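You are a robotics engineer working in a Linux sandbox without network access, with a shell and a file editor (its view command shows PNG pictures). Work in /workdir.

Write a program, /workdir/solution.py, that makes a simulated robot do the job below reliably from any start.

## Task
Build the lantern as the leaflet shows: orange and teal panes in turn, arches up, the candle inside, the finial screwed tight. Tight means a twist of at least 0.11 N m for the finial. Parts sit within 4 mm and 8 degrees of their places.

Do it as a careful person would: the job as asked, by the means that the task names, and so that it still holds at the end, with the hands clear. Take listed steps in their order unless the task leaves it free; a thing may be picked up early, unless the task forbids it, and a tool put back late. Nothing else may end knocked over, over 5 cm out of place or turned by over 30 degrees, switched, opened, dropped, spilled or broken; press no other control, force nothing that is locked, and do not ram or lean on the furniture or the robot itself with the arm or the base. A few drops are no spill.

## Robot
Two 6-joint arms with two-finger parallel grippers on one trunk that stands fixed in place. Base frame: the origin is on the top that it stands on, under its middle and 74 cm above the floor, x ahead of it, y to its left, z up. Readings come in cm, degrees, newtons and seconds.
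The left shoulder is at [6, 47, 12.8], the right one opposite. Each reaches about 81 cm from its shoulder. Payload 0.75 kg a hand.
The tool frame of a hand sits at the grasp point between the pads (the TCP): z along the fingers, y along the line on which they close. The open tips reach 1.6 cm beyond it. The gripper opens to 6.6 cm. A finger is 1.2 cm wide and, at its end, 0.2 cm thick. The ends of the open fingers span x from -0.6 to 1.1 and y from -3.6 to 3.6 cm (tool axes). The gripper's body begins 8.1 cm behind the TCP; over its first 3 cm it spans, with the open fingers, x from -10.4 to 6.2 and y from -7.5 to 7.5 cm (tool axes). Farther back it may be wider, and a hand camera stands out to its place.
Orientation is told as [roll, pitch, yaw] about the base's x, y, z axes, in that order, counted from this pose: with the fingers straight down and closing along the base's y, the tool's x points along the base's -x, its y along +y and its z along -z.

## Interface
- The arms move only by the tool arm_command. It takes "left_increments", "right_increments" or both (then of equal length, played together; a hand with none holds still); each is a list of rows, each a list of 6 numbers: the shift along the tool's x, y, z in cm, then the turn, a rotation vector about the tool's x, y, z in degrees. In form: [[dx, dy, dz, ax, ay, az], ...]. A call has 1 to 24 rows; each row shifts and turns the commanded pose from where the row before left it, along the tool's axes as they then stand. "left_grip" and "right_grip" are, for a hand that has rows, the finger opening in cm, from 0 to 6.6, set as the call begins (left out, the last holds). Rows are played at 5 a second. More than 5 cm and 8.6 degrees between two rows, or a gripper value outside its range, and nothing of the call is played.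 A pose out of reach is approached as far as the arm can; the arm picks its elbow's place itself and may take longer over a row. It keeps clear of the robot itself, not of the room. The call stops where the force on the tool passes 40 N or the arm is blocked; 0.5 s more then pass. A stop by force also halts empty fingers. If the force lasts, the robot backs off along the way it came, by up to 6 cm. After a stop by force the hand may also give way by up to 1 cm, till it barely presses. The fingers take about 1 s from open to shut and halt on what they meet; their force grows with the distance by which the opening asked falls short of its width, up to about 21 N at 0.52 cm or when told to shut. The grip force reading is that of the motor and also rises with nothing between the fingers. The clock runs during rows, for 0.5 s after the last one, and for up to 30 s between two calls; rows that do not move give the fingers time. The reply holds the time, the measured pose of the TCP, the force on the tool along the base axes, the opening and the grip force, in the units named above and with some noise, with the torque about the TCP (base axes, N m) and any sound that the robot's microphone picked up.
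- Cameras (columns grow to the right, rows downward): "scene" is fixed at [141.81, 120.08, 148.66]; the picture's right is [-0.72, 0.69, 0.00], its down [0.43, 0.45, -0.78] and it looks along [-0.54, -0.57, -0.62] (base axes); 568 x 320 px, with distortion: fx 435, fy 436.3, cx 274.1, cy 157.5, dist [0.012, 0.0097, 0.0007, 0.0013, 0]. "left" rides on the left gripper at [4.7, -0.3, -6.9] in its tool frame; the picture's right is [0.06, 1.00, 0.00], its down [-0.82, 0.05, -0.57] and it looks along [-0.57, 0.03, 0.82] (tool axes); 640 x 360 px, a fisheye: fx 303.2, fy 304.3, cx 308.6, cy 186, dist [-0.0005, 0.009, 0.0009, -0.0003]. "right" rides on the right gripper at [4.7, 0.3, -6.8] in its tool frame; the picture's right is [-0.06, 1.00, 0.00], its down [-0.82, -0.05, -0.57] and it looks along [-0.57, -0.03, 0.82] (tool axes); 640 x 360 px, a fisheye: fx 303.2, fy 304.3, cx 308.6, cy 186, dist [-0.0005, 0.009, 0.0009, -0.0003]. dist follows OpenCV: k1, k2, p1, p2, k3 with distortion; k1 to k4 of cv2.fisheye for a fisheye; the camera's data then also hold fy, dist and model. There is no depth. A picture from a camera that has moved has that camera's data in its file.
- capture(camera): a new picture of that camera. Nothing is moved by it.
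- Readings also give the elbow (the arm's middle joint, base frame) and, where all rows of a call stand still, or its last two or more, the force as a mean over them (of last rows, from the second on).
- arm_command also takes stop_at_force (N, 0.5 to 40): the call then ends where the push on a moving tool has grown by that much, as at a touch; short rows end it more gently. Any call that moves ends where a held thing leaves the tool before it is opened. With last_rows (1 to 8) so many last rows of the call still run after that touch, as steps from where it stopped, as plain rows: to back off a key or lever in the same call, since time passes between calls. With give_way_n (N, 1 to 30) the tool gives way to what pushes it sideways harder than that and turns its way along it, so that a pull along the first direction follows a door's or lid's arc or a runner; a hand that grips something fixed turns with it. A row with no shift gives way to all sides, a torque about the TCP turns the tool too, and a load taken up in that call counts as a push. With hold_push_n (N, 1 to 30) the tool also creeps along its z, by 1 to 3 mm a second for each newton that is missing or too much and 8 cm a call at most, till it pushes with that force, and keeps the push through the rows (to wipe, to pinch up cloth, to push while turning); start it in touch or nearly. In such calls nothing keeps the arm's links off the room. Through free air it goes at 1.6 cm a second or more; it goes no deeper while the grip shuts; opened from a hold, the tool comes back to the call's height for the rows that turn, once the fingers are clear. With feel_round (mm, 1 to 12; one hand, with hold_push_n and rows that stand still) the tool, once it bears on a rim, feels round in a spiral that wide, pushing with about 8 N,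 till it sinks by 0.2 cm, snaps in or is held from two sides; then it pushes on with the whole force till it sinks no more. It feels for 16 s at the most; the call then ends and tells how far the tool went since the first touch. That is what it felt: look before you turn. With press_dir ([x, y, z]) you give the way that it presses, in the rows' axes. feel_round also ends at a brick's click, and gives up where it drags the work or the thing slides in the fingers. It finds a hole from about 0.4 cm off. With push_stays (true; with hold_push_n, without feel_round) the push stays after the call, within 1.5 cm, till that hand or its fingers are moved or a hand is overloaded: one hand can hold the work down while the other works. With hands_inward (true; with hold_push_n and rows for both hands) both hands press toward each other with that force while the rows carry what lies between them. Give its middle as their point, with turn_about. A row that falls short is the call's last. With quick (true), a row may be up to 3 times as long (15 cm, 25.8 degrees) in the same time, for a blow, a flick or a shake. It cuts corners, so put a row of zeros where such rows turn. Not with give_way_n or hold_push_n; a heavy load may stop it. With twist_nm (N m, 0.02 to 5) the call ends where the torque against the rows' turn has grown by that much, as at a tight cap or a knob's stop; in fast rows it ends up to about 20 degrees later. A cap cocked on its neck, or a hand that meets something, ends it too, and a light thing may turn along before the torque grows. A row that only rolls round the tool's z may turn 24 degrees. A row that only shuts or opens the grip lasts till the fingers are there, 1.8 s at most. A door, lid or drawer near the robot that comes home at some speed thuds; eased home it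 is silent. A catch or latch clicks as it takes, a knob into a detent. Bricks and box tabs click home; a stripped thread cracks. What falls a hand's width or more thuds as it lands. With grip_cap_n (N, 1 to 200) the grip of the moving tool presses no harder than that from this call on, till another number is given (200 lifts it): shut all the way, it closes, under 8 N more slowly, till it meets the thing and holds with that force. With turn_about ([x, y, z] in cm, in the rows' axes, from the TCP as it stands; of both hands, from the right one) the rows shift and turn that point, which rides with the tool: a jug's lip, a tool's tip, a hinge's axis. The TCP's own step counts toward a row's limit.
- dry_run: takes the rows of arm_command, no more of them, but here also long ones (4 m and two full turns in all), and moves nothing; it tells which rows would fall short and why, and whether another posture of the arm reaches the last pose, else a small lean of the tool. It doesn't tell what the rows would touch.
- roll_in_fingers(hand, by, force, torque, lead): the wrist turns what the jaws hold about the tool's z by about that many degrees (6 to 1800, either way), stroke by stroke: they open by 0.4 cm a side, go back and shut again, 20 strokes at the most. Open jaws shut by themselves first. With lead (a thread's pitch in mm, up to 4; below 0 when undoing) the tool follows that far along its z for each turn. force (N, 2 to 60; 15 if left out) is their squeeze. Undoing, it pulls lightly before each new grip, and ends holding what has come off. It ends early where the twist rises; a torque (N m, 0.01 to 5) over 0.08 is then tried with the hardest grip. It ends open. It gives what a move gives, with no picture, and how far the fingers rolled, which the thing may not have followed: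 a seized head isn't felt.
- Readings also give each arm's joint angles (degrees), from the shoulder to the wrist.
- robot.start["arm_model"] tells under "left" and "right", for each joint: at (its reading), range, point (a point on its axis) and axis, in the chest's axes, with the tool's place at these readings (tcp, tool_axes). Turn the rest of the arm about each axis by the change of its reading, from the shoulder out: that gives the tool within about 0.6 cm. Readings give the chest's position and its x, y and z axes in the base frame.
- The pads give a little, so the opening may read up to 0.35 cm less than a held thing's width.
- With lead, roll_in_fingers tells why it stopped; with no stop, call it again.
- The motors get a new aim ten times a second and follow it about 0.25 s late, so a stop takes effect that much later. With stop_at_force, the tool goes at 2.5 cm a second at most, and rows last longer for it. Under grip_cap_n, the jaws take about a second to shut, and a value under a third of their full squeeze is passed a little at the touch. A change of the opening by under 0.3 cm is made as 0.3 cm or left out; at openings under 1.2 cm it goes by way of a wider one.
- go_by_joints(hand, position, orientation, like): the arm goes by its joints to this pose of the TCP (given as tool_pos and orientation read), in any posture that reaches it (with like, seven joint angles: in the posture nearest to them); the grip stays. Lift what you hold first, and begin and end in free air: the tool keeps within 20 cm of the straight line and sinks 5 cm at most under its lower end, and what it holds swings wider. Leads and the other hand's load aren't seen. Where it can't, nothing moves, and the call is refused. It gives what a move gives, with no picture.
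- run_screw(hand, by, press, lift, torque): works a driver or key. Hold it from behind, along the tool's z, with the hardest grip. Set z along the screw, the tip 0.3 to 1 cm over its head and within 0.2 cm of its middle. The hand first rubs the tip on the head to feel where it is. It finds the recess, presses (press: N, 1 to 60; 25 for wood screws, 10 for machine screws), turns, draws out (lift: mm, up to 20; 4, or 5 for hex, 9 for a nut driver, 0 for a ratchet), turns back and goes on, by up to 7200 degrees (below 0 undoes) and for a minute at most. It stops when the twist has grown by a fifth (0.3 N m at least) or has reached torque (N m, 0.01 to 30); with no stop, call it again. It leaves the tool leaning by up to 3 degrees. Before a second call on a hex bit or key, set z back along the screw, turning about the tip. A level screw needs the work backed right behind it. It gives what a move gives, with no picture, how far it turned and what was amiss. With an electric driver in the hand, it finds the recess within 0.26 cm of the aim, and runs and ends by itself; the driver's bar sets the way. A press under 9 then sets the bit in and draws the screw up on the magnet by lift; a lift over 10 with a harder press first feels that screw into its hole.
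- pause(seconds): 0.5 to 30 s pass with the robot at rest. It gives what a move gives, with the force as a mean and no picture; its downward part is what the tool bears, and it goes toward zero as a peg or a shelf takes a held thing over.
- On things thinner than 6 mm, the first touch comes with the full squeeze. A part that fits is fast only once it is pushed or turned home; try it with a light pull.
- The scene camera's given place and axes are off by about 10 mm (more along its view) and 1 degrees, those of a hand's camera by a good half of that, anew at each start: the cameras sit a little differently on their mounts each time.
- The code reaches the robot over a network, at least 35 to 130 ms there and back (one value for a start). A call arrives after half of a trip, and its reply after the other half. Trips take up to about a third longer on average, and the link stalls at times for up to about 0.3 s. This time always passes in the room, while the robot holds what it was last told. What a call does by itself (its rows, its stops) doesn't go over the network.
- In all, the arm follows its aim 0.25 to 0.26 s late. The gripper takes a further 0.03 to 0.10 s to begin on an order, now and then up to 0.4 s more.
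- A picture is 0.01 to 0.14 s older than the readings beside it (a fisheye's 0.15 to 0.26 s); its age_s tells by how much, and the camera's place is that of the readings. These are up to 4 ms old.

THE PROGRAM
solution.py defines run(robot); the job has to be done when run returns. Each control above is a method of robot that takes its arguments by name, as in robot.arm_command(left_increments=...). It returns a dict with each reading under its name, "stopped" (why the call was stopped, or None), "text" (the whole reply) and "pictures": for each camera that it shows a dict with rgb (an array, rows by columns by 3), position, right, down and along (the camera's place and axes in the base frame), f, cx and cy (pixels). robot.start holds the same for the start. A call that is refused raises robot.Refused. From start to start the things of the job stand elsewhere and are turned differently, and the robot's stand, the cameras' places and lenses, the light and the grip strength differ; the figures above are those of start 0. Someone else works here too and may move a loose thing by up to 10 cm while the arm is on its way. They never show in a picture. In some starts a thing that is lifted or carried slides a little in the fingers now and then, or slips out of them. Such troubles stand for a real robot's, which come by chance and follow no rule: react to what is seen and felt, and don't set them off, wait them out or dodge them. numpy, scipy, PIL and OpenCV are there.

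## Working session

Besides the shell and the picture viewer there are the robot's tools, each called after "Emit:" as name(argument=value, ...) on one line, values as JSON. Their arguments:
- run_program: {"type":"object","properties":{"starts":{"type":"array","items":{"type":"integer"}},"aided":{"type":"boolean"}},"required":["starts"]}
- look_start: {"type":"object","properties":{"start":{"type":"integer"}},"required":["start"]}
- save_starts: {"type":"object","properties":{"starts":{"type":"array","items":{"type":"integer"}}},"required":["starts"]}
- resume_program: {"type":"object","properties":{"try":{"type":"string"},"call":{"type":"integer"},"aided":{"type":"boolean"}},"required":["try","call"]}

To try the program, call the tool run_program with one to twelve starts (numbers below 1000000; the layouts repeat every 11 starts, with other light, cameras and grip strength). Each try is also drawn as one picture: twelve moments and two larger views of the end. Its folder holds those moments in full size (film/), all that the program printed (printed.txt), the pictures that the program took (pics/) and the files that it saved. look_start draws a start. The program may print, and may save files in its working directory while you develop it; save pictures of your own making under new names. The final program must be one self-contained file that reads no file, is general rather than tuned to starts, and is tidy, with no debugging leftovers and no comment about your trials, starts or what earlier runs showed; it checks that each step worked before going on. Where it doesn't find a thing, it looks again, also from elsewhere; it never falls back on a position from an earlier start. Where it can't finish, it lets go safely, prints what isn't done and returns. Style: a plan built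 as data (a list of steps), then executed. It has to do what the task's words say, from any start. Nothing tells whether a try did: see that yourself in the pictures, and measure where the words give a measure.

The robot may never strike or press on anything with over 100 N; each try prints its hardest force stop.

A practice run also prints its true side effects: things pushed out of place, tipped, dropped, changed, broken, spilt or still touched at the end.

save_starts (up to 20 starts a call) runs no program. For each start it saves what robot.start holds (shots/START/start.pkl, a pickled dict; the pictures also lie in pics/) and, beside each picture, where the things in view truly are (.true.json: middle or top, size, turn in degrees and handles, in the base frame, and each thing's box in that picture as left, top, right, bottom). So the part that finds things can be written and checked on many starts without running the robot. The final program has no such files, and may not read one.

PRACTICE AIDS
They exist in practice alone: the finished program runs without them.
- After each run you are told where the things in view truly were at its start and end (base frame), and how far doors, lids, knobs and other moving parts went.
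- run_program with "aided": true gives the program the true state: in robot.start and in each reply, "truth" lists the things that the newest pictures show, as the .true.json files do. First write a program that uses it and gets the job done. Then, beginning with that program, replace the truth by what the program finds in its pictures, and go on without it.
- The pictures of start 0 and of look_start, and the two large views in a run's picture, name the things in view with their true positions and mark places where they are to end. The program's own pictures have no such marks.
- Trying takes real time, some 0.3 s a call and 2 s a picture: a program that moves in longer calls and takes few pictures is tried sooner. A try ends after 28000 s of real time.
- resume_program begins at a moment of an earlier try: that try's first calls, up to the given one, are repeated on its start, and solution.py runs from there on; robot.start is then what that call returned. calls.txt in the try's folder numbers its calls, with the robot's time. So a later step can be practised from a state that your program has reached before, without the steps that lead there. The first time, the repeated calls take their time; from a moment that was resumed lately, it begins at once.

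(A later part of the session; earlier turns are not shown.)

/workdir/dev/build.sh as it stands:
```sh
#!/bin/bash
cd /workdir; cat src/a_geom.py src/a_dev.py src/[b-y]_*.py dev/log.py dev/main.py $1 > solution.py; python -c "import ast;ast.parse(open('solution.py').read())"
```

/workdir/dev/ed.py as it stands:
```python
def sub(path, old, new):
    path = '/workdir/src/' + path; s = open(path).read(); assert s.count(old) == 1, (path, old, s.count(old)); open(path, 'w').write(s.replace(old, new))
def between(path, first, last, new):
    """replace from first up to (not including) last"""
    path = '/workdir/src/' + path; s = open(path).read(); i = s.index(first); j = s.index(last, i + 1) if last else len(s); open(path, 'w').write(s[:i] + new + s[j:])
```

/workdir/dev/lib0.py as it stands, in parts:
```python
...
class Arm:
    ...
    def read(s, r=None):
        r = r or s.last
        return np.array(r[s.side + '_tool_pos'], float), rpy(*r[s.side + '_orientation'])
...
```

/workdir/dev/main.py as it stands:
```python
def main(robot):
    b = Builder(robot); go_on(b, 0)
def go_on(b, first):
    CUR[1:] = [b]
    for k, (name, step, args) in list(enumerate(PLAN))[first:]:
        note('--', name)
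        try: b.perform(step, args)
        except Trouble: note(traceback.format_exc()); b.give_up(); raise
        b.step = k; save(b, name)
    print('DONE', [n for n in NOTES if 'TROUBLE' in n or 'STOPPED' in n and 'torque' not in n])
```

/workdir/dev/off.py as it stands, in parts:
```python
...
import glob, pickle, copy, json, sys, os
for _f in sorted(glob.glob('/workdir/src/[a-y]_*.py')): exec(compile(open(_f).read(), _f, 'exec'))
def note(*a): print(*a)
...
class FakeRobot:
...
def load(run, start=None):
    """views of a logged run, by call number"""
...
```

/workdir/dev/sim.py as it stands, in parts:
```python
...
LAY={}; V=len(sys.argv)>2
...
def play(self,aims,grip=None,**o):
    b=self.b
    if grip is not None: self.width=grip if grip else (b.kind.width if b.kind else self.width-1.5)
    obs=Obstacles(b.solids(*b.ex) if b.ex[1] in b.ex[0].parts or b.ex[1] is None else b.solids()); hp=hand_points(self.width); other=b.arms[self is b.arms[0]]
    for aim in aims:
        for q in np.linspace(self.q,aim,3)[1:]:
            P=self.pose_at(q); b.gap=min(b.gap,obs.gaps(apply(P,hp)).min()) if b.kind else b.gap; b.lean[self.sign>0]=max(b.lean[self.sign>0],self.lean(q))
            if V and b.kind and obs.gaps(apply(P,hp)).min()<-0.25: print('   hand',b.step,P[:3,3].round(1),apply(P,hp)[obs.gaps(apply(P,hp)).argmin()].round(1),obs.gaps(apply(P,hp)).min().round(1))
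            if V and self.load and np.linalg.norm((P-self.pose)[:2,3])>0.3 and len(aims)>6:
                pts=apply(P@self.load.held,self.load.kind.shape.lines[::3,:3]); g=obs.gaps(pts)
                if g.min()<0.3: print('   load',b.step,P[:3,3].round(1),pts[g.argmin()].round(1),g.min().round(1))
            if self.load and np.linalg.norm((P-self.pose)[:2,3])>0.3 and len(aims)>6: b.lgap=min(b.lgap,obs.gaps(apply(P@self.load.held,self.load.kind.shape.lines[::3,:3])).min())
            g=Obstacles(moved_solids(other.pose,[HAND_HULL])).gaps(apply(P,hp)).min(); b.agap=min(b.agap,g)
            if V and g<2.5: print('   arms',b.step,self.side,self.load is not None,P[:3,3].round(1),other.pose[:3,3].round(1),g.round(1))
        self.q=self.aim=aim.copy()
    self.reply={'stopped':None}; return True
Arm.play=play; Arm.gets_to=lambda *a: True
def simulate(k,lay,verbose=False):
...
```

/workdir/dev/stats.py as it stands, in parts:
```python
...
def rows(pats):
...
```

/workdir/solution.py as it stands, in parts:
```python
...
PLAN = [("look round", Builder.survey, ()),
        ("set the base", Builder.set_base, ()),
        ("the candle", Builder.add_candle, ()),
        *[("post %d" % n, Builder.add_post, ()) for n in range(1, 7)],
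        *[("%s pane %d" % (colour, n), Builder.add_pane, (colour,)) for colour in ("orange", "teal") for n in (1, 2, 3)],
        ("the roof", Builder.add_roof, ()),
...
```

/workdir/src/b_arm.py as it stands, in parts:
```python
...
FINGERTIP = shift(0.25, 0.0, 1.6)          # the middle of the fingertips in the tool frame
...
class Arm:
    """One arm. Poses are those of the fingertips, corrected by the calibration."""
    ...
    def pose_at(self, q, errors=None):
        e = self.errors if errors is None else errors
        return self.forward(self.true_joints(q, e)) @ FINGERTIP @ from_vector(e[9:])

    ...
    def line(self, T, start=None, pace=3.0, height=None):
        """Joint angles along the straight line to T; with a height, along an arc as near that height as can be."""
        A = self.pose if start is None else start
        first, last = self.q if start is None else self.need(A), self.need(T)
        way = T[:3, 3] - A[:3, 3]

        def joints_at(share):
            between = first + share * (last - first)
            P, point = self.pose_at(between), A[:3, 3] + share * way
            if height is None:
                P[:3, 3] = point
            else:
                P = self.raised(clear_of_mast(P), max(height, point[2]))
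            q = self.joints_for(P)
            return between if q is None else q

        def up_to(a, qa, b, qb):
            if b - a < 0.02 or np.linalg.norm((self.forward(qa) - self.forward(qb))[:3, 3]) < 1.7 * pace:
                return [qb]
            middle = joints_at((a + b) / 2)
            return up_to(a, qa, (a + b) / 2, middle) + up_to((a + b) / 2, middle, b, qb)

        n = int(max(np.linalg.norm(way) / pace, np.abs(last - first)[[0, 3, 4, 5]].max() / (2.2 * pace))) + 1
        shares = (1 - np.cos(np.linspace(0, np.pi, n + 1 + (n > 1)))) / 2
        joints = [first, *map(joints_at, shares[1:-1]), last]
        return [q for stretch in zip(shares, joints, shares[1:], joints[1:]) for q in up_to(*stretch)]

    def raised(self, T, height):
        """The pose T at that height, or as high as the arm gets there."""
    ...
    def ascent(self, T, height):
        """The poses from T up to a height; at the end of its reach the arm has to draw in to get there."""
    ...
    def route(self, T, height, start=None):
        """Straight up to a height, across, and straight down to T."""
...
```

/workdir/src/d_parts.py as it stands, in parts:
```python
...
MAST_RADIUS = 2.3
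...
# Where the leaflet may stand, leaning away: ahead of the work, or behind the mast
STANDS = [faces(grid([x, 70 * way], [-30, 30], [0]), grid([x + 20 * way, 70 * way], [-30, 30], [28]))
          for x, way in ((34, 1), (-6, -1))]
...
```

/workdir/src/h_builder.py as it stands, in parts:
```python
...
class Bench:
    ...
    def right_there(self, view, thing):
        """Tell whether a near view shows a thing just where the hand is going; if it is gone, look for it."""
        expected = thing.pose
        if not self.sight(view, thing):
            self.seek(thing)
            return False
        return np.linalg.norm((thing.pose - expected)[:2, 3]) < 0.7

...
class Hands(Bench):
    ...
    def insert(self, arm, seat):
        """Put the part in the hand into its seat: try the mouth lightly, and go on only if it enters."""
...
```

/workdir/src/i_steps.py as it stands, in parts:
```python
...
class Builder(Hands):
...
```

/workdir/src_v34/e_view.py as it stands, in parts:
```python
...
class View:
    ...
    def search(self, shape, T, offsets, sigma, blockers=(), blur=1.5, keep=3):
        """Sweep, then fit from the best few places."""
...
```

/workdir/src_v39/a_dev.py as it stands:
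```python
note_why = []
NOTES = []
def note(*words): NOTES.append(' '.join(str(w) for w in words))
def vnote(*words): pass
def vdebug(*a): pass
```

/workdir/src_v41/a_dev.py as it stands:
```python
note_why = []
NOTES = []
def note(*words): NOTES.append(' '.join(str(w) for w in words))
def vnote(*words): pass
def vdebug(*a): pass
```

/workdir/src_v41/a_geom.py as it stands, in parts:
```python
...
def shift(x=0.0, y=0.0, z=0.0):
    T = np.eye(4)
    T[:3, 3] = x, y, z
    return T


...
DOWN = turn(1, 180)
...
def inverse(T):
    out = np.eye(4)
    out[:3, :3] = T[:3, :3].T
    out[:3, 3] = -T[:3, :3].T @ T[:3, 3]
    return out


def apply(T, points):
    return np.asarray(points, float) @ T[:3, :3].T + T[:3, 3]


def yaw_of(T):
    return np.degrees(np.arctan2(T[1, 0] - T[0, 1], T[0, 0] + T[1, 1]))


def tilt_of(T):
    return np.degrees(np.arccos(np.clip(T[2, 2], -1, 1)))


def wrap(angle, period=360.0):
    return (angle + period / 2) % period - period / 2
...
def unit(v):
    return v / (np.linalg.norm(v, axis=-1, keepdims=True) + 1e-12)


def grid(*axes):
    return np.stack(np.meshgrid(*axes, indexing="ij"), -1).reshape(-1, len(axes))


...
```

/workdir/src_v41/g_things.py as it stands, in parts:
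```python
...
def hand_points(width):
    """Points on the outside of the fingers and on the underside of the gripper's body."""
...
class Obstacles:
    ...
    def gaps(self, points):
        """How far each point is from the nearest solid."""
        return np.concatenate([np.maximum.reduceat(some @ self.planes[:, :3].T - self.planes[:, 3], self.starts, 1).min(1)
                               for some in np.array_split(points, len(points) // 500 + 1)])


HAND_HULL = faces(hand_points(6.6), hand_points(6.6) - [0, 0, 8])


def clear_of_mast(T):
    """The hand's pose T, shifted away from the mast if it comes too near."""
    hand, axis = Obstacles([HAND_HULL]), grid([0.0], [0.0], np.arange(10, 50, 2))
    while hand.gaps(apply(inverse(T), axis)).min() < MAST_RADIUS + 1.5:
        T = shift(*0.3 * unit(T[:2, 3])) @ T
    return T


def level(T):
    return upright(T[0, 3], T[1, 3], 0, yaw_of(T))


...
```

```bash
cd /workdir && sed -i "s/self.reply={'stopped':None}/self.reply={'stopped':None,self.side+'_wrist_force':[0,0,0]}/" dev/sim.py && (python dev/sim.py "[0,1,2,3,4,5]" > tmp/s1.txt 2>&1 & python dev/sim.py "[6,7,8,9,10]" > tmp/s2.txt 2>&1; wait; cat tmp/s1.txt tmp/s2.txt | cut -c1-420)
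```

```text
0 survey lean 9.5 room[10, 13.5] base[17.2  0.7 -0. ] c:0/p0<1.9> p:2/p5<1.4> p:1/p-5<1.8> p:1/p5<1.4> p:0/p0<1.7> p:0/p0<1.8> p:0/p0<1.6> o:4/p-5<2.4> o:7/p-10<2.0> o:3/p0<2.4> t:3/p0<2.0> t:7/p10<2.2> t:0/p0<2.5> r*:0/p5<2.2> f*:0/p0<1.4> lean [10.2 13.8] arms 3 20s
1 survey lean 9.5 room[10, 13.5] base[16.8  1.8 -0. ] c:0/p0<1.8> p:3/p5<1.9> p:1/p-5<1.4> p:0/p5<1.5> p:0/p0<1.3> p:0/p0<1.6> p:0/p0<1.7> o:3/p0<2.5> o:3/p0<2.1> o:4/p-5<2.1> t:3/p0<2.4> t:7/p-5<2.1> t:0/p0<2.4> r*:0/p0<2.2> f*:1/p0<1.4> lean [ 9.7 13.8] arms 3 32s
2 survey lean 9.5 room[23.0, 13.5] base[17.4  0.9 15. ] c:0/p0<1.7> p:2/p5<1.9> p:0/p-5<1.8> p:1/p5<1.6> p:0/p0<1.5> p:0/p0<1.8> p:0/p0<1.8> o:7/p-10<2.4> o:6/p-10<2.0> o:3/p0<2.4> t:3/p0<2.0> t:7/p-10<2.1> t:0/p0<2.5> r*:0/p0<2.2> f*:1/p0<1.8> lean [21.9 13.8] arms 3 33s
3 survey lean 9.5 room[13.5, 23.0] base[17.1 -1.5 -0. ] c:0/p0<1.8> p:2/p5<1.8> p:0/p-5<1.7> p:1/p5<1.5> p:0/p5<1.6> p:4/p15<1.2> p:4/p15<2.1> o:4/p-5<2.4> o:8/p10<2.2> o:3/p0<2.1> t:3/p0<2.1> t:4/p-5<2.0> t:1/p0<2.4> r*:0/p0<2.6> f*:1/p0<1.8> lean [13.1 18.1] arms 4 44s
4 survey lean 9.5 room[13.5, 23.0] base[16.9 -1.6  0. ] c:0/p0<2.0> p:2/p5<1.8> p:1/p-5!h0.2<1.7> p:1/p5<1.6> p:1/p5<1.5> p:4/p15<1.2> p:6/p20<1.3> o:7/p-10!h0.1<2.5> o:5/p-5<2.2> o:3/p0<2.1> t:3/p0<2.1> t:7/p5<2.0> t:1/p0<2.4> r*:0/p0<2.5> f*:1/p0<1.8> lean [13.  19.8] arms 3 39s
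5 survey lean 9.5 room[13.5, 23.0] base[17.2 -1.5 12. ] c:0/p0<2.1> p:2/p5<1.8> p:1/p-5!h0.2<1.7> p:2/p10<1.8> p:2/p10<1.5> p:8/p20<2.4> p:10/p25<1.3> o:4/p0<2.5> o:5/p-5<2.1> o:3/p0<2.1> t:3/p0<2.4> t:7/p-10<2.1> t:0/p0<2.4> r*:0/p0<2.6> f*:1/p0<1.8> lean [13.7 20. ] arms 3 20s
6 survey lean 9.5 room[10, 13.5] base[16.5 -0.7 23.9] c:1/p5<1.7> p:1/p0<1.3> p:0/p0<1.6> p:1/p5<1.6> p:0/p0<1.8> p:0/p0<1.8> p:1/p5<1.6> o:6/p10<2.5> o:9/p15!l-0.8<2.1> o:3/p0<2.4> t:4/p0<2.1> t:11/p15!l0.1<2.1> t:4/p15<2.4> r*:1/p5<2.6> f*:0/p0!h0.0<1.2> lean [10.  13.8] arms 4 50s
7 survey lean 9.5 room[13.5, 10] base[16.8  1.8  0. ] c:2/p5<1.7> p:3/p-5<1.6> p:1/p-5<1.3> p:1/p5<1.5> p:1/p5<1.3> p:0/p0<1.6> p:1/p5<1.6> o:3/p0<2.4> o:6/p-5<2.0> o:3/p0<2.4> t:3/p0<2.1> t:4/p-5<2.1> t:0/p0<2.4> r*:0/p5<2.1> f*:1/p0<1.6> lean [13.   9.5] arms 3 30s
8 survey lean 9.5 room[10, 13.5] base[17.2  1.5 -0. ] c:0/p0<1.7> p:3/p5<1.9> p:0/p-5<1.4> p:1/p5<1.6> p:0/p0<1.8> p:0/p0<1.6> p:0/p0<1.4> o:3/p0<2.4> o:5/p-5<2.0> o:3/p0<2.4> t:3/p0<2.1> t:7/p-10<2.1> t:1/p5<2.5> r*:2/p10<2.2> f*:1/p0<1.4> lean [10.2 13.8] arms 3 37s
9 survey lean 9.5 room[10, 13.5] base[17.1  1.3  0. ] c:0/p0<2.0> p:2/p5<1.8> p:2/p0<1.6> p:0/p0<1.4> p:2/p10<1.6> p:2/p10<1.2> p:0/p0<1.6> o:14/p-15!h-0.1<2.4> o:4/p-5<2.1> o:3/p0<2.3> t:3/p0<2.1> t:8/p-10<2.1> t:0/p0<2.5> r*:0/p0<2.2> f*:1/p0<1.5> lean [10.2 13.8] arms 3 26s
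10 survey lean 9.5 room[10, 13.5] base[ 17.5   1.5 -24. ] c:0/p0<2.0> p:2/p-5<1.3> p:1/p-5<1.4> p:0/p5<1.5> p:0/p0<1.4> p:0/p0<1.6> p:0/p5<1.5> o:12/p10!h0.1<2.5> o:3/p0<2.1> o:5/p-5<2.1> t:3/p0<2.4> t:6/p-10<2.0> t:0/p0<2.4> r*:0/p0<2.2> f*:1/p0<1.4> lean [10.1 13.8] arms 3 32s
```

```bash
cd /workdir && python dev/sim.py "[6]" v 2>&1 | grep -v arms | cut -c1-160 | head -20
```

```text
   load orange pane 2 [18.1 -6.1 21.1] [17.7 -6.1 13.8] 0.2
   load orange pane 2 [18.2 -6.4 20.6] [17.8 -6.7 13.3] -0.3
   load orange pane 2 [18.  -6.8 20.1] [17.6 -6.9 12.9] -0.6
   load orange pane 2 [17.8 -7.1 19.8] [17.5 -7.1 12.6] -0.8
   load teal pane 2 [19.4 -5.8 20.9] [21.9 -3.6 13.7] 0.1
```

```bash
cd /workdir && cat > tmp/t6.py <<'E'
import sys; sys.argv=['x','[]']
exec(open('/workdir/dev/sim.py').read())
_t=Arm.travel
def travel(self,T,h,**o):
    if self.b.step=='orange pane 2' and self.load if hasattr(self.b,'step') else False:
        print('goal',T[:3,3].round(1),'h',h,'ascent',[P[:3,3].round(1) for P in self.ascent(T,h)])
        for q in self.route(T,h)[-14:]: P=self.pose_at(q); print('  ',P[:3,3].round(1),q.round(),round(180-tilt_of(P)))
        raise SystemExit
    return _t(self,T,h,**o)
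Arm.travel=travel
simulate(6,LAY[6])
E
python tmp/t6.py
```

```text
goal [15.1 -6.2 22.3] h 22.8 ascent [array([15.1, -6.2, 22.3]), array([15.1, -6.2, 22.6])]
   [18.8  0.8 22.8] [ 77.  26.  51.  -4. 102. -53.] 4
   [18.4 -0.3 22.8] [ 78.  27.  48.  -5. 102. -63.] 6
   [18.  -1.3 22.8] [ 79.  29.  45.  -7. 102. -72.] 7
   [17.6 -2.2 22.8] [ 80.  31.  43.  -8. 103. -80.] 8
   [18.7 -3.3 22.8] [ 80.  34.  37.  -9. 104. -89.] 10
   [18.2 -4.1 22.8] [ 81.  36.  34. -10. 105. -97.] 11
   [18.1 -4.9 22.8] [  81.   38.   30.  -11.  106. -103.] 12
   [18.  -5.6 22.1] [  82.   39.   31.  -12.  104. -109.] 13
   [18.3 -6.3 21.1] [  82.   40.   31.  -12.  103. -114.] 13
   [18.  -6.7 20.8] [  82.   40.   31.  -13.  102. -117.] 14
   [17.8 -7.  20.5] [  83.   40.   31.  -13.  101. -119.] 14
   [17.6 -7.1 20.4] [  83.   40.   31.  -13.  101. -121.] 15
   [15.1 -6.2 22.6] [  86.   38.   31.  -14.  104. -119.] 15
   [15.1 -6.2 22.3] [  86.   38.   33.  -14.  103. -119.] 15
```

```bash
cd /workdir && cat > tmp/t7.py <<'E'
exec(open('/workdir/dev/off.py').read())
axis=grid([0.0],[0.0],np.arange(10,50,1.0)); H=Obstacles([HAND_HULL])
for f in sorted(glob.glob('/workdir/runs/0[34][019]_*/log.pkl')):
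    run,st=int(f.split('/')[3][:3]),int(f.split('start')[1].split('/')[0])
    if run<39: continue
    L=pickle.load(open(f,'rb')); rb=FakeRobot(L['start']) if L['start']['pictures'] else None
    out=[]
    for n,name,kw,r in L['calls']:
        if name!='arm_command': continue
        side='left' if 'left_increments' in kw else 'right'
        T=shift(*r[side+'_tool_pos']); T[:3,:3]=Rotation.from_euler('xyz',r[side+'_orientation'],degrees=True).as_matrix(); T=T@DOWN@FINGERTIP
        P=apply(inverse(T),axis); g=H.gaps(P)
        if g.min()<MAST_RADIUS+1.0: out.append((round(g.min()-MAST_RADIUS,1),n,P[g.argmin()].round().tolist(),int(axis[g.argmin(),2]),np.round(r[side+'_wrist_force']).tolist()))
    print(run,st,st%11,len(out),sorted(out)[:1])
E
python tmp/t7.py
```

```text
39 240 9 10 [(np.float64(0.5), 17, [5.0, -10.0, -19.0], 36, [4.0, -20.0, 4.0])]
39 241 10 12 [(np.float64(0.3), 231, [1.0, 10.0, -20.0], 31, [2.0, 18.0, 1.0])]
39 245 3 44 [(np.float64(-0.8), 243, [-6.0, -8.0, -18.0], 29, [-0.0, -7.0, 3.0])]
39 247 5 45 [(np.float64(0.2), 308, [-13.0, 3.0, -20.0], 37, [2.0, 15.0, 1.0])]
39 249 7 7 [(np.float64(0.7), 79, [9.0, -0.0, -9.0], 19, [1.0, 1.0, 4.0])]
39 250 8 52 [(np.float64(-1.4), 398, [-12.0, -4.0, -18.0], 38, [0.0, -3.0, -2.0])]
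40 253 0 14 [(np.float64(0.5), 475, [-13.0, -5.0, -20.0], 34, [1.0, -3.0, 4.0])]
40 254 1 0 []
40 255 2 0 []
40 256 3 44 [(np.float64(-0.6), 248, [-4.0, -9.0, -19.0], 33, [1.0, -19.0, 3.0])]
40 259 6 0 []
40 260 7 23 [(np.float64(0.7), 283, [-8.0, 8.0, -20.0], 30, [0.0, 1.0, 3.0])]
41 255 2 0 []
41 258 5 43 [(np.float64(-0.4), 61, [-12.0, -3.0, -9.0], 17, [-0.0, -2.0, -7.0])]
41 259 6 30 [(np.float64(-0.5), 495, [-12.0, -2.0, -20.0], 37, [-1.0, 21.0, -9.0])]
41 261 8 40 [(np.float64(-0.3), 359, [-0.0, -9.0, -20.0], 40, [-0.0, -7.0, 6.0])]
41 262 9 16 [(np.float64(-0.9), 27, [5.0, -8.0, -10.0], 26, [1.0, -22.0, 5.0])]
```

```bash
cd /workdir && python - <<'E'
import pickle,glob,re,collections
C=collections.Counter(); ex={}
for f in sorted(glob.glob('/workdir/runs/0[34][019]_*/log.pkl')):
    if int(f.split('/')[3][:3])<39: continue
    L=pickle.load(open(f,'rb'))
    for n,ls in L.get('odd',[]):
        for l in ls:
            k=re.sub(r'[-\d.]+','#',l)[:150]; C[k]+=1; ex.setdefault(k,[]).append((f.split('/')[3][-3:],n))
for k,c in C.most_common(25): print(c,k,ex[k][:3] if c<30 else '')
E
```

```text
1109 stops so far: #, the hardest at # N 
559 every row is in reach 
14 stopped in row # (right hand): the torque grew by the amount asked; the commanded pose is now the measured one [('240', 628), ('241', 668), ('249', 676)]
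4 stopped in row # (left hand): the torque grew by the amount asked; the commanded pose is now the measured one [('245', 649), ('247', 671), ('256', 656)]
4 left hand would fall short: row #, # (row #: the arm would meet the robot's body; short by # cm and # degrees; no clear posture reaches the last pose  [('247', 542), ('247', 543), ('247', 544)]
3 stopped in row # (right hand): the force on the tool passed its limit at # N (the readings are from after the stop); the commanded pose is now the mea [('241', 555), ('261', 54), ('262', 77)]
3 stopped in row # (right hand): the force on the tool changed by as much as was asked; the commanded pose now lies on the row's line, as far along as t [('255', 584), ('255', 575), ('262', 605)]
1 left hand would fall short: row # (row #: the arm would meet the robot's body; short by # cm and # degrees; no clear posture reaches the last pose fro [('247', 545)]
1 stopped in row # (right hand): the held thing left the tool; the commanded pose is now the measured one [('255', 702)]
1 stopped in row # (left hand): the force on the tool changed by as much as was asked; the commanded pose now lies on the row's line, as far along as th [('258', 588)]
```

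```bash
cd /workdir && cat > tmp/p.py <<'E'
exec(open('/workdir/dev/ed.py').read())
between('g_things.py', "def clear_of_mast", "def level", '''def mast_gap(T):
    """How far a hand at T is from the mast."""
    axis = grid([0.0], [0.0], np.arange(10, 50, 2))
    return Obstacles([HAND_HULL]).gaps(apply(inverse(T), axis)).min() - MAST_RADIUS


def clear_of_mast(T, gap=MAST_GAP):
    """The hand's pose T, shifted away from the mast if it comes too near."""
    while mast_gap(T) < gap:
        T = shift(*0.3 * unit(T[:2, 3])) @ T
    return T


''')
sub('g_things.py', "hand_points(6.6) - [0, 0, 8])\n", "hand_points(6.6) - [0, 0, 8])\nMAST_GAP = 1.5\n")
sub('b_arm.py', '''                P = self.raised(clear_of_mast(P), max(height, point[2]))
''', '''                gaps = mast_gap(A) + share * widening, mast_gap(T) + (1 - share) * widening
                P = self.raised(clear_of_mast(P, min(MAST_GAP, *gaps)), max(height, point[2]))
''')
sub('b_arm.py', '''        way = T[:3, 3] - A[:3, 3]
''', '''        way = T[:3, 3] - A[:3, 3]
        widening = 0.2 * np.linalg.norm(way)   # of the gap to the mast, where an end of the way is close to it
''')
E
python tmp/p.py; python tmp/t6.py
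```

```text
goal [15.1 -6.2 22.3] h 22.8 ascent [array([15.1, -6.2, 22.3]), array([15.1, -6.2, 22.6])]
   [18.8  0.8 22.8] [ 77.  26.  51.  -4. 102. -53.] 4
   [18.4 -0.3 22.8] [ 78.  27.  48.  -5. 102. -63.] 6
   [18.  -1.3 22.8] [ 79.  29.  45.  -7. 102. -72.] 7
   [17.6 -2.2 22.8] [ 80.  31.  43.  -8. 103. -80.] 8
   [17.2 -3.  22.8] [ 81.  32.  40.  -9. 103. -88.] 10
   [16.8 -3.8 22.8] [ 82.  33.  38. -10. 103. -95.] 11
   [16.4 -4.4 22.8] [  83.   35.   36.  -11.  104. -101.] 12
   [16.  -4.9 22.8] [  84.   36.   34.  -12.  104. -107.] 13
   [15.7 -5.4 22.8] [  85.   37.   33.  -13.  104. -111.] 13
   [15.5 -5.7 22.8] [  85.   38.   31.  -13.  105. -115.] 14
   [15.3 -6.  22.7] [  85.   38.   31.  -13.  104. -117.] 14
   [15.4 -6.2 22.4] [  85.   38.   31.  -14.  104. -119.] 15
   [15.1 -6.2 22.6] [  86.   38.   31.  -14.  104. -119.] 15
   [15.1 -6.2 22.3] [  86.   38.   33.  -14.  103. -119.] 15
```

```bash
cd /workdir
dev/build.sh && python dev/sim.py "[6]" | cut -c1-400
```

```text
6 survey lean 9.5 room[10, 13.5] base[16.5 -0.7 23.9] c:1/p5<1.7> p:1/p0<1.3> p:0/p0<1.6> p:1/p5<1.6> p:0/p0<1.8> p:0/p0<1.8> p:1/p5<1.6> o:6/p10<2.5> o:9/p15<2.3> o:3/p0<2.4> t:4/p0<2.1> t:11/p15!l0.1<2.1> t:4/p15<2.4> r*:1/p5<2.6> f*:0/p0!h0.0<1.2> lean [10.  13.8] arms 3 28s
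```

Emit:
run_program(starts=[263,264,265,266,267,268], aided=true)

```text
start 263: the program ran to its end; ended at 1308 s after 735 calls; force stops 0; side effects: none; picture: runs/042_start263/film.png
truly, at the start (base frame, cm): lantern base middle [19.6, -4.1, 1.3], turned 71.0 degrees; lantern post middle [23.3, -34.6, 7.1], turned 143.0 degrees; orange pane middle [23.6, 11.7, 5.9], turned 167.0 degrees; lantern post middle [26.3, -30.6, 7.1], turned 143.0 degrees; orange pane middle [24.4, 15.2, 5.9], turned 167.0 degrees; lantern post middle [29.3, -26.6, 7.1], turned 143.0 degrees; orange pane middle [25.2, 18.8, 5.9], turned 167.0 degrees; lantern post middle [19.3, -31.6, 7.1], turned 143.0 degrees; teal pane middle [26.0, 22.3, 5.9], turned 167.0 degrees; lantern post middle [22.3, -27.6, 7.1], turned 143.0 degrees; teal pane middle [26.9, 25.8, 5.9], turned 167.0 degrees; lantern post middle [25.3, -23.6, 7.1], turned 143.0 degrees; teal pane middle [27.7, 29.3, 5.9], turned 167.0 degrees; battery candle middle [4.7, -21.3, 3.9], turned 83.0 degrees; lantern roof middle [3.0, 21.2, 4.1], turned 87.0 degrees; finial middle [12.9, -33.4, 1.9], turned 98.0 degrees
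truly, at the end (base frame, cm): lantern base middle [18.6, 1.2, 1.3], turned 47.0 degrees; lantern post middle [14.1, -3.5, 7.3], turned -133.0 degrees; orange pane middle [23.9, 2.7, 8.0], turned 107.0 degrees; lantern post middle [16.7, 7.4, 7.3], turned -14.0 degrees; orange pane middle [17.3, -4.3, 8.0], turned 168.0 degrees; lantern post middle [20.5, -5.0, 7.3], turned 168.0 degrees; teal pane middle [19.8, 6.7, 8.0], turned 166.0 degrees; lantern post middle [24.9, -0.3, 7.3], turned -133.0 degrees; lantern post middle [23.0, 5.9, 7.3], turned 166.0 degrees; teal pane middle [22.6, -2.6, 8.0], turned 47.0 degrees; lantern roof middle [18.4, 1.2, 16.7], turned 107.0 degrees; finial middle [18.4, 1.2, 21.8], turned -42.0 degrees; post block middle [24.2, -29.2, 1.2], turned 53.0 degrees; pane rack middle [25.6, 20.5, 1.1], turned 77.0 degrees
DONE ["571  STOPPED stopped in row 4 (right hand): the force on the tool changed by as much as was asked; the commanded pose now lies on the row's line, as far along as the tool got"]

start 264: the program ran to its end; ended at 1312 s after 756 calls; force stops 0; side effects: none; picture: runs/042_start264/film.png
truly, at the start (base frame, cm): lantern base middle [18.3, -3.8, 1.3], turned 104.0 degrees; lantern post middle [28.2, -33.6, 7.1], turned 161.0 degrees; orange pane middle [28.2, 15.8, 5.9], turned -173.0 degrees; lantern post middle [29.9, -28.8, 7.1], turned 161.0 degrees; orange pane middle [27.8, 19.4, 5.9], turned -173.0 degrees; lantern post middle [31.5, -24.1, 7.1], turned 161.0 degrees; orange pane middle [27.3, 23.0, 5.9], turned -173.0 degrees; lantern post middle [23.5, -31.9, 7.1], turned 161.0 degrees; teal pane middle [26.9, 26.5, 5.9], turned -173.0 degrees; lantern post middle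 [25.2, -27.2, 7.1], turned 161.0 degrees; teal pane middle [26.5, 30.1, 5.9], turned -173.0 degrees; lantern post middle [26.8, -22.5, 7.1], turned 161.0 degrees; teal pane middle [26.0, 33.7, 5.9], turned -173.0 degrees; battery candle middle [11.3, -20.9, 3.9], turned 87.0 degrees; lantern roof middle [5.7, 22.6, 4.1], turned 88.0 degrees; finial middle [16.6, -33.1, 1.9], turned 88.0 degrees
truly, at the end (base frame, cm): lantern base middle [17.8, 0.9, 1.3], turned 105.0 degrees; lantern post middle [13.3, -3.7, 7.3], turned -135.0 degrees; orange pane middle [19.3, 6.3, 8.0], turned 165.0 degrees; lantern post middle [16.1, 7.1, 7.3], turned 104.0 degrees; orange pane middle [21.7, -3.2, 8.0], turned -136.0 degrees; lantern post middle [19.5, -5.4, 7.3], turned 165.0 degrees; lantern post middle [24.1, -0.8, 7.3], turned -135.0 degrees; teal pane middle [16.3, -4.5, 8.0], turned -16.0 degrees; lantern post middle [22.4, 5.4, 7.3], turned 164.0 degrees; teal pane middle [23.2, 2.2, 8.0], turned 104.0 degrees; lantern roof middle [17.8, 0.8, 16.7], turned 105.0 degrees; finial middle [17.8, 0.8, 21.8], turned -92.0 degrees; post block middle [27.5, -28.0, 1.2], turned 71.0 degrees; pane rack middle [27.0, 25.1, 1.1], turned 97.0 degrees
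DONE []

start 265: the program ran to its end; ended at 1304 s after 715 calls; force stops 0; side effects: none; picture: runs/042_start265/film.png
truly, at the start (base frame, cm): lantern base middle [17.4, -2.2, 1.3], turned 56.0 degrees; lantern post middle [26.9, -30.1, 7.1], turned 169.0 degrees; orange pane middle [32.2, 17.7, 5.9], turned -160.0 degrees; lantern post middle [27.8, -25.2, 7.1], turned 169.0 degrees; orange pane middle [31.0, 21.1, 5.9], turned -160.0 degrees; lantern post middle [28.8, -20.3, 7.1], turned 169.0 degrees; orange pane middle [29.7, 24.5, 5.9], turned -160.0 degrees; lantern post middle [22.0, -29.1, 7.1], turned 169.0 degrees; teal pane middle [28.5, 27.9, 5.9], turned -160.0 degrees; lantern post middle [22.9, -24.2, 7.1], turned 169.0 degrees; teal pane middle [27.2, 31.2, 5.9], turned -160.0 degrees; lantern post middle [23.9, -19.3, 7.1], turned 169.0 degrees; teal pane middle [26.0, 34.6, 5.9], turned -160.0 degrees; lantern roof middle [2.8, 20.0, 4.1], turned 93.0 degrees; post block middle [25.4, -24.7, 1.2], turned 79.0 degrees; pane rack middle [29.1, 26.2, 1.1], turned 110.0 degrees
truly, at the end (base frame, cm): lantern base middle [17.9, 1.6, 1.3], turned 56.0 degrees; lantern post middle [20.7, -4.2, 7.3], turned 176.0 degrees; orange pane middle [18.4, 7.2, 8.0], turned 175.0 degrees; lantern post middle [24.4, 1.2, 7.3], turned -125.0 degrees; lantern post middle [21.5, 7.0, 7.3], turned 55.0 degrees; orange pane middle [22.5, -1.6, 8.0], turned 55.0 degrees; lantern post middle [14.3, -3.7, 7.3], turned -124.0 degrees; teal pane middle [17.4, -3.9, 8.0], turned -4.0 degrees; lantern post middle [15.1, 7.5, 7.3], turned 115.0 degrees; teal pane middle [23.0, 4.0, 8.0], turned 115.0 degrees; lantern roof middle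 [17.8, 1.6, 16.7], turned 116.0 degrees; finial middle [17.8, 1.6, 21.8], turned -150.0 degrees; pane rack middle [29.0, 26.4, 1.1], turned 111.0 degrees; post block middle [25.4, -24.7, 1.2], turned 79.0 degrees
DONE []

start 266: the program ran to its end; ended at 1306 s after 738 calls; force stops 0; side effects: none; picture: runs/042_start266/film.png
truly, at the start (base frame, cm): lantern base middle [14.7, -7.2, 1.3], turned 86.0 degrees; lantern post middle [26.0, -33.0, 7.1], turned 151.0 degrees; orange pane middle [24.3, 11.5, 5.9], turned 158.0 degrees; lantern post middle [28.4, -28.7, 7.1], turned 151.0 degrees; orange pane middle [25.7, 14.8, 5.9], turned 158.0 degrees; lantern post middle [30.9, -24.3, 7.1], turned 151.0 degrees; orange pane middle [27.0, 18.1, 5.9], turned 158.0 degrees; lantern post middle [21.6, -30.6, 7.1], turned 151.0 degrees; teal pane middle [28.4, 21.5, 5.9], turned 158.0 degrees; lantern post middle [24.1, -26.2, 7.1], turned 151.0 degrees; teal pane middle [29.7, 24.8, 5.9], turned 158.0 degrees; lantern post middle [26.5, -21.9, 7.1], turned 151.0 degrees; teal pane middle [31.0, 28.2, 5.9], turned 158.0 degrees; lantern roof middle [2.3, 24.1, 4.1], turned 77.0 degrees; finial middle [4.9, -30.7, 1.9], turned 99.0 degrees; pane rack middle [27.7, 19.8, 1.1], turned 68.0 degrees
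truly, at the end (base frame, cm): lantern base middle [16.8, 0.7, 1.3], turned 105.0 degrees; lantern post middle [12.2, -3.9, 7.3], turned -136.0 degrees; orange pane middle [18.4, 6.0, 8.0], turned 164.0 degrees; lantern post middle [15.2, 6.9, 7.3], turned 104.0 degrees; orange pane middle [20.6, -3.4, 8.0], turned 44.0 degrees; lantern post middle [18.4, -5.6, 7.3], turned 165.0 degrees; lantern post middle [23.1, -1.1, 7.3], turned -135.0 degrees; teal pane middle [15.2, -4.7, 8.0], turned -15.0 degrees; lantern post middle [21.4, 5.2, 7.3], turned 165.0 degrees; teal pane middle [22.2, 2.0, 8.0], turned 104.0 degrees; lantern roof middle [16.7, 0.6, 16.7], turned 104.0 degrees; finial middle [16.6, 0.6, 21.8], turned -130.0 degrees; post block middle [26.2, -27.5, 1.2], turned 61.0 degrees; pane rack middle [27.7, 19.8, 1.1], turned 68.0 degrees
DONE ["572  STOPPED stopped in row 4 (right hand): the force on the tool changed by as much as was asked; the commanded pose now lies on the row's line, as far along as the tool got"]

start 267: the program ran to its end; ended at 1309 s after 707 calls; force stops 0; side effects: none; picture: runs/042_start267/film.png
truly, at the start (base frame, cm): lantern base middle [15.0, 4.0, 1.3], turned -89.0 degrees; orange pane middle [4.3, -9.8, 5.9], turned -14.0 degrees; lantern post middle [5.4, 23.6, 7.1], turned 17.0 degrees; orange pane middle [3.4, -13.3, 5.9], turned -14.0 degrees; lantern post middle [6.8, 18.9, 7.1], turned 17.0 degrees; orange pane middle [2.6, -16.8, 5.9], turned -14.0 degrees; lantern post middle [8.7, 29.9, 7.1], turned 17.0 degrees; teal pane middle [1.7, -20.2, 5.9], turned -14.0 degrees; lantern post middle [10.2, 25.1, 7.1], turned 17.0 degrees; teal pane middle [0.8, -23.7, 5.9],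 turned -14.0 degrees; lantern post middle [11.6, 20.3, 7.1], turned 17.0 degrees; teal pane middle [-0.1, -27.2, 5.9], turned -14.0 degrees; battery candle middle [26.6, 23.1, 3.9], turned -78.0 degrees; lantern roof middle [30.1, -23.0, 4.1], turned -69.0 degrees; finial middle [33.1, 26.0, 1.9], turned -107.0 degrees; lantern leaflet middle [50.0, 13.0, 13.3], turned -87.0 degrees
truly, at the end (base frame, cm): lantern base middle [16.4, -1.0, 1.3], turned -103.0 degrees; lantern post middle [11.7, 3.5, 7.3], turned 16.0 degrees; orange pane middle [20.3, 3.0, 8.0], turned -43.0 degrees; lantern post middle [10.2, -2.8, 7.3], turned 76.0 degrees; orange pane middle [11.0, 0.4, 8.0], turned -104.0 degrees; lantern post middle [14.9, -7.3, 7.3], turned 136.0 degrees; orange pane middle [17.9, -6.3, 8.0], turned -163.0 degrees; lantern post middle [17.9, 5.3, 7.3], turned 76.0 degrees; teal pane middle [14.9, 4.4, 8.0], turned 16.0 degrees; lantern post middle [22.6, 0.9, 7.3], turned 16.0 degrees; teal pane middle [12.5, -5.0, 8.0], turned -44.0 degrees; lantern post middle [21.1, -5.4, 7.3], turned -44.0 degrees; teal pane middle [21.8, -2.3, 8.0], turned -103.0 degrees; lantern roof middle [16.5, -1.1, 16.7], turned -44.0 degrees; finial middle [16.5, -1.1, 21.8], turned 11.0 degrees; post block middle [7.8, 24.4, 1.2], turned -73.0 degrees
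DONE []

start 268: the program ran to its end; ended at 1304 s after 722 calls; force stops 0; side effects: none; picture: runs/042_start268/film.png
truly, at the start (base frame, cm): lantern base middle [19.5, 3.9, 1.3], turned -113.0 degrees; lantern post middle [6.3, 30.7, 7.1], turned -7.0 degrees; orange pane middle [2.7, -10.3, 5.9], turned -7.0 degrees; lantern post middle [5.6, 25.7, 7.1], turned -7.0 degrees; orange pane middle [2.3, -13.9, 5.9], turned -7.0 degrees; lantern post middle [5.0, 20.8, 7.1], turned -7.0 degrees; orange pane middle [1.8, -17.4, 5.9], turned -7.0 degrees; lantern post middle [11.2, 30.1, 7.1], turned -7.0 degrees; teal pane middle [1.3, -21.0, 5.9], turned -7.0 degrees; lantern post middle [10.6, 25.1, 7.1], turned -7.0 degrees; teal pane middle [0.9, -24.6, 5.9], turned -7.0 degrees; lantern post middle [10.0, 20.1, 7.1], turned -7.0 degrees; teal pane middle [0.4, -28.2, 5.9], turned -7.0 degrees; battery candle middle [19.7, 26.3, 3.9], turned -114.0 degrees; lantern roof middle [21.1, -26.4, 4.1], turned -100.0 degrees; finial middle [30.4, 29.3, 1.9], turned -112.0 degrees
truly, at the end (base frame, cm): lantern base middle [16.2, -1.7, 1.3], turned -109.0 degrees; lantern post middle [12.0, 3.2, 7.3], turned 10.0 degrees; orange pane middle [20.4, 2.0, 8.0], turned -49.0 degrees; lantern post middle [9.8, -2.9, 7.3], turned 70.0 degrees; orange pane middle [10.9, 0.2, 8.0], turned -109.0 degrees; lantern post middle [14.0, -7.8, 7.3], turned 10.0 degrees; orange pane middle [17.1, -7.3, 8.0], turned -170.0 degrees; lantern post middle [18.3, 4.4, 7.3], turned -49.0 degrees; teal pane middle [15.2, 3.8, 8.0], turned 11.0 degrees; lantern post middle [22.6, -0.5, 7.3], turned -109.0 degrees; teal pane middle [11.9, -5.3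, 8.0], turned -50.0 degrees; lantern post middle [20.4, -6.6, 7.3], turned -170.0 degrees; teal pane middle [21.5, -3.6, 8.0], turned -109.0 degrees; lantern roof middle [16.2, -1.7, 16.7], turned -50.0 degrees; finial middle [16.2, -1.7, 21.8], turned 15.0 degrees; post block middle [8.2, 25.4, 1.2], turned -97.0 degrees
DONE []
```

```bash
cd /workdir && sed -i 's/\[-30, 30\]/[-45, 45]/g' src/d_parts.py && cat > dev/final.py <<'E'
"""build the tidy single file: python dev/final.py [out]"""
import ast, glob, re, sys, collections
head = open('/workdir/src/_head.txt').read()
text = head + ''.join(open(f).read().rstrip('\n') + '\n\n\n' for f in sorted(glob.glob('/workdir/src/[a-y]_*.py')) if 'a_dev' not in f)
drop = set()
for n in ast.walk(ast.parse(text)):
    if isinstance(n, ast.Expr) and isinstance(n.value, ast.Call) and getattr(n.value.func, 'id', '') in ('note', 'vnote', 'vdebug'):
        drop |= set(range(n.lineno, n.end_lineno + 1))
text = ''.join(l for i, l in enumerate(text.splitlines(True), 1) if i not in drop)
text = re.sub(r'\n{4,}', '\n\n\n', text).rstrip('\n') + '\n'
tree = ast.parse(text)
used = collections.Counter([n.id for n in ast.walk(tree) if isinstance(n, ast.Name) and isinstance(n.ctx, ast.Load)] + [n.attr for n in ast.walk(tree) if isinstance(n, ast.Attribute) and isinstance(n.ctx, ast.Load)])
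for n in ast.walk(tree):
    if isinstance(n, (ast.FunctionDef, ast.ClassDef)) and not used[n.name] and not n.name.startswith('__') and n.name != 'run': print('unused def', n.name)
    if isinstance(n, (ast.Import, ast.ImportFrom)):
        for a in n.names:
            if not used[a.asname or a.name]: print('unused import', a.name)
    if isinstance(n, ast.Attribute) and isinstance(n.ctx, ast.Store) and not used[n.attr]: print('unused attr', n.attr)
    if isinstance(n, ast.FunctionDef):
        loads = {m.id for m in ast.walk(n) if isinstance(m, ast.Name) and isinstance(m.ctx, ast.Load)}
        for m in ast.walk(n):
            if isinstance(m, ast.Name) and isinstance(m.ctx, ast.Store) and m.id not in loads and m.id not in ('_', 'attempt'): print('unused local', n.name, m.id)
            if isinstance(m, ast.arg) and m.arg not in loads and m.arg != 'self': print('unused arg', n.name, m.arg)
for n in tree.body:
    for m in ast.walk(n) if isinstance(n, ast.Assign) else ():
        if isinstance(m, ast.Name) and isinstance(m.ctx, ast.Store) and not used[m.id]: print('unused global', m.id)
print(len(text.splitlines()), 'lines; longest', max(map(len, text.splitlines())), '; over 125:', sum(len(l) > 125 for l in text.splitlines()))
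assert not re.search(r'truth|note\(|pickle|open\(', text)
open(sys.argv[1] if len(sys.argv) > 1 else '/workdir/solution.py', 'w').write(text)
E
cat > src/_head.txt <<'E'
"""Build the lantern: candle, posts, orange and teal panes in turn, roof, and the finial screwed tight.

Everything is found by fitting the parts' shapes to the edges in the hand cameras' pictures. While one
hand puts a part in, the other watches from the side. The steps are listed in PLAN at the end.
"""
E
python dev/final.py tmp/final.py
```

```text
unused def tilt_of
1798 lines; longest 132 ; over 125: 5
```

```bash
cd /workdir && python - <<'E'
exec(open('/workdir/dev/ed.py').read())
sub('a_geom.py','''def tilt_of(T):
    return np.degrees(np.arccos(np.clip(T[2, 2], -1, 1)))


''','')
open('/workdir/src/a_dev.py','a').write("def tilt_of(T): return np.degrees(np.arccos(np.clip(T[2, 2], -1, 1)))\n")
E
cat > dev/slides.py <<'E'
import sys; sys.path.insert(0,'/workdir/dev')
from stats import *
for run,n,step,what,pre,v in rows(sys.argv[1:]):
    if what=='held' and (abs(v[2])>0.35 or abs(v[0])>0.3 or abs(v[4])>4): print(run,n,step,pre,v)
E
python dev/slides.py '036*' '039*' '041*' '042*'; python dev/moved.py '042*'; grep -c ' sink ' runs/042*/notes.txt; grep -H 'MISSED\|TROUBLE' runs/042*/notes.txt; python dev/stats.py 'held|check|error' '042*' | cut -c1-150
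```

```text
036_start224 434 pane [0.64, 45.0] [-0.09  0.01  0.18 -0.09  6.64  0.25]
036_start224 454 pane [0.78, 241.0] [ 0.6   0.   -0.49  0.28  0.12 -0.23]
036_start224 460 pane [0.78, 218.0] [-0.37  0.   -0.07  0.04 -0.53 -0.08]
036_start225 145 post [0.72, 193.0] [ 0.06  0.04 -2.13 -0.63 -1.28 -0.49]
036_start225 409 pane [0.66, 59.0] [-0.    0.    0.07 -0.16 -4.02  0.27]
036_start225 470 pane [0.65, 161.0] [ 0.09  0.    0.53 -0.04  0.52  0.23]
039_start240 324 pane [0.79, 220.0] [ 0.09 -0.02 -0.52 -0.03 -0.08 -0.02]
039_start240 461 pane [0.67, 179.0] [-0.   -0.02  0.39  0.2  -0.54  0.23]
039_start240 477 pane [0.76, 39.0] [-0.54  0.01  0.3  -0.08  6.8   0.45]
039_start247 349 pane [0.81, 229.0] [ 0.05 -0.04 -0.38  0.15  0.31 -0.42]
039_start249 123 post [0.74, 231.0] [-0.08 -0.11 -3.4   0.28  6.58  6.75]
039_start249 143 post [0.84, 252.0] [0.09 0.   0.05 0.58 6.48 2.04]
039_start250 83 candle [0.52, 87.0] [ 0.03  0.    0.69  0.05  1.1  -0.02]
039_start250 87 candle [0.47, 80.0] [-0.03 -0.   -0.85  0.33  1.89  0.01]
039_start250 359 pane [0.8, 189.0] [ 0.04  0.02 -0.52 -0.21  0.52  0.11]
041_start259 537 pane [0.68, 190.0] [-0.3  -0.01  0.44 -0.15  0.18 -0.15]
041_start261 503 pane [0.74, 191.0] [-0.   -0.05  0.38 -0.03 -0.68 -0.15]
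042_start264 540 pane [0.7, 35.0] [ 0.08  0.    0.2  -0.06  8.09 -0.14]
042_start268 356 pane [0.82, 228.0] [ 0.07 -0.   -0.51 -0.15  0.01 -0.1 ]
042_start268 497 pane [0.81, 227.0] [ 0.04  0.02  0.36 -0.2  -0.04 -0.41]
runs/042_start263/notes.txt:53
runs/042_start264/notes.txt:63
runs/042_start265/notes.txt:55
runs/042_start266/notes.txt:53
runs/042_start267/notes.txt:53
runs/042_start268/notes.txt:55
candle check                 n=  6 min0 0.59 med [ 0.02  0.04 -0.01 -0.17 -0.09  0.  ] maxdev [0.08 0.15 0.06 0.42 0.44 0.  ]
candle held                  n= 25 min0 0.56 med [ 0.    0.    0.   -0.01  0.01  0.  ] maxdev [0.1  0.1  0.16 0.52 0.99 0.4 ]
finial check                 n=  6 min0 0.66 med [-0.01 -0.01  0.17 -0.52  0.16  0.  ] maxdev [0.03 0.03 0.07 1.22 0.73 0.01]
finial held                  n= 12 min0 0.73 med [ 0.01  0.    0.07 -0.03 -0.45 -0.03] maxdev [0.08 0.06 0.1  0.23 1.37 1.14]
pane check                   n= 36 min0 0.79 med [-0.02  0.    0.02  0.07 -0.04 -0.01] maxdev [0.13 0.1  0.08 0.67 0.59 1.37]
pane held                    n=110 min0 0.69 med [ 0.    0.    0.02  0.    0.01 -0.03] maxdev [0.25 0.06 0.53 0.46 8.08 0.8 ]
post check                   n= 37 min0 0.64 med [ 0.01  0.02  0.05  0.02 -0.01 -0.04] maxdev [0.07 0.08 0.48 0.58 0.53 1.25]
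post held                    n=145 min0 0.55 med [ 0.    0.    0.01 -0.01  0.04  0.04] maxdev [0.24 0.09 0.29 0.95 2.83 4.97]
roof check                   n=  6 min0 0.73 med [ 0.01 -0.   -0.14  0.01  0.    0.01] maxdev [0.11 0.08 0.07 0.18 0.12 0.27]
roof held                    n= 18 min0 0.66 med [ 0.    0.    0.    0.01 -0.08  0.01] maxdev [0.06 0.08 0.08 0.19 0.39 0.19]
straighten roof error        n= 12 min0 0.00 med [ 0.05  0.01 -2.81] maxdev [0.16 0.17 4.46]
```

```bash
cd /workdir && cat > tmp/t8.py <<'E'
import sys; sys.argv=['x','[]']
exec(open('/workdir/dev/sim.py').read())
for k in range(11):
    l=LAY[k]; b=Builder(FakeRobot(l['start']))
    print(k,'sh',b.arms[0].shoulder.round(1),' '.join('%s(%.0f,%.0f,%.0f)'%(n[:4],*l[n][:2,3],yaw_of(l[n])) for n in ('base','block','rack','roof','candle','finial')))
E
python tmp/t8.py
```

```text
0 sh [ 6.  47.  12.8] base(18,-4,104) bloc(28,-28,161) rack(27,25,-173) roof(6,23,88) cand(11,-21,87) fini(17,-33,88)
1 sh [ 6.  47.  12.8] base(17,-2,56) bloc(25,-25,169) rack(29,26,-160) roof(3,20,93) cand(13,-24,126) fini(3,-29,62)
2 sh [ 6.  47.  12.8] base(15,-7,86) bloc(26,-27,151) rack(28,20,158) roof(2,24,77) cand(-2,-15,78) fini(5,-31,99)
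3 sh [ 6.  47.  12.8] base(15,4,-89) bloc(8,24,17) rack(2,-19,-14) roof(30,-23,-69) cand(27,23,-78) fini(33,26,-107)
4 sh [ 6.  47.  12.8] base(20,4,-113) bloc(8,25,-7) rack(2,-19,-7) roof(21,-26,-100) cand(20,26,-114) fini(30,29,-112)
5 sh [ 6.  47.  12.8] base(18,3,-123) bloc(4,27,-6) rack(3,-24,-12) roof(23,-20,-82) cand(31,23,-96) fini(14,33,-66)
6 sh [ 6.  47.  12.8] base(16,-4,75) bloc(22,-28,164) rack(20,19,179) roof(5,22,93) cand(11,-25,58) fini(2,-27,85)
7 sh [ 6.  47.  12.8] base(18,3,116) bloc(24,-22,151) rack(30,29,166) roof(6,26,92) cand(-2,-8,99) fini(3,-15,108)
8 sh [ 6.  47.  12.8] base(19,-1,94) bloc(21,-24,154) rack(27,22,-165) roof(9,24,74) cand(1,-17,58) fini(6,-34,110)
9 sh [ 6.  47.  12.8] base(15,-6,92) bloc(21,-34,-149) rack(25,19,161) roof(8,15,94) cand(7,-24,98) fini(2,-34,126)
10 sh [ 6.  47.  12.8] base(20,-4,72) bloc(24,-29,143) rack(26,21,167) roof(3,21,87) cand(5,-21,83) fini(13,-33,98)
```

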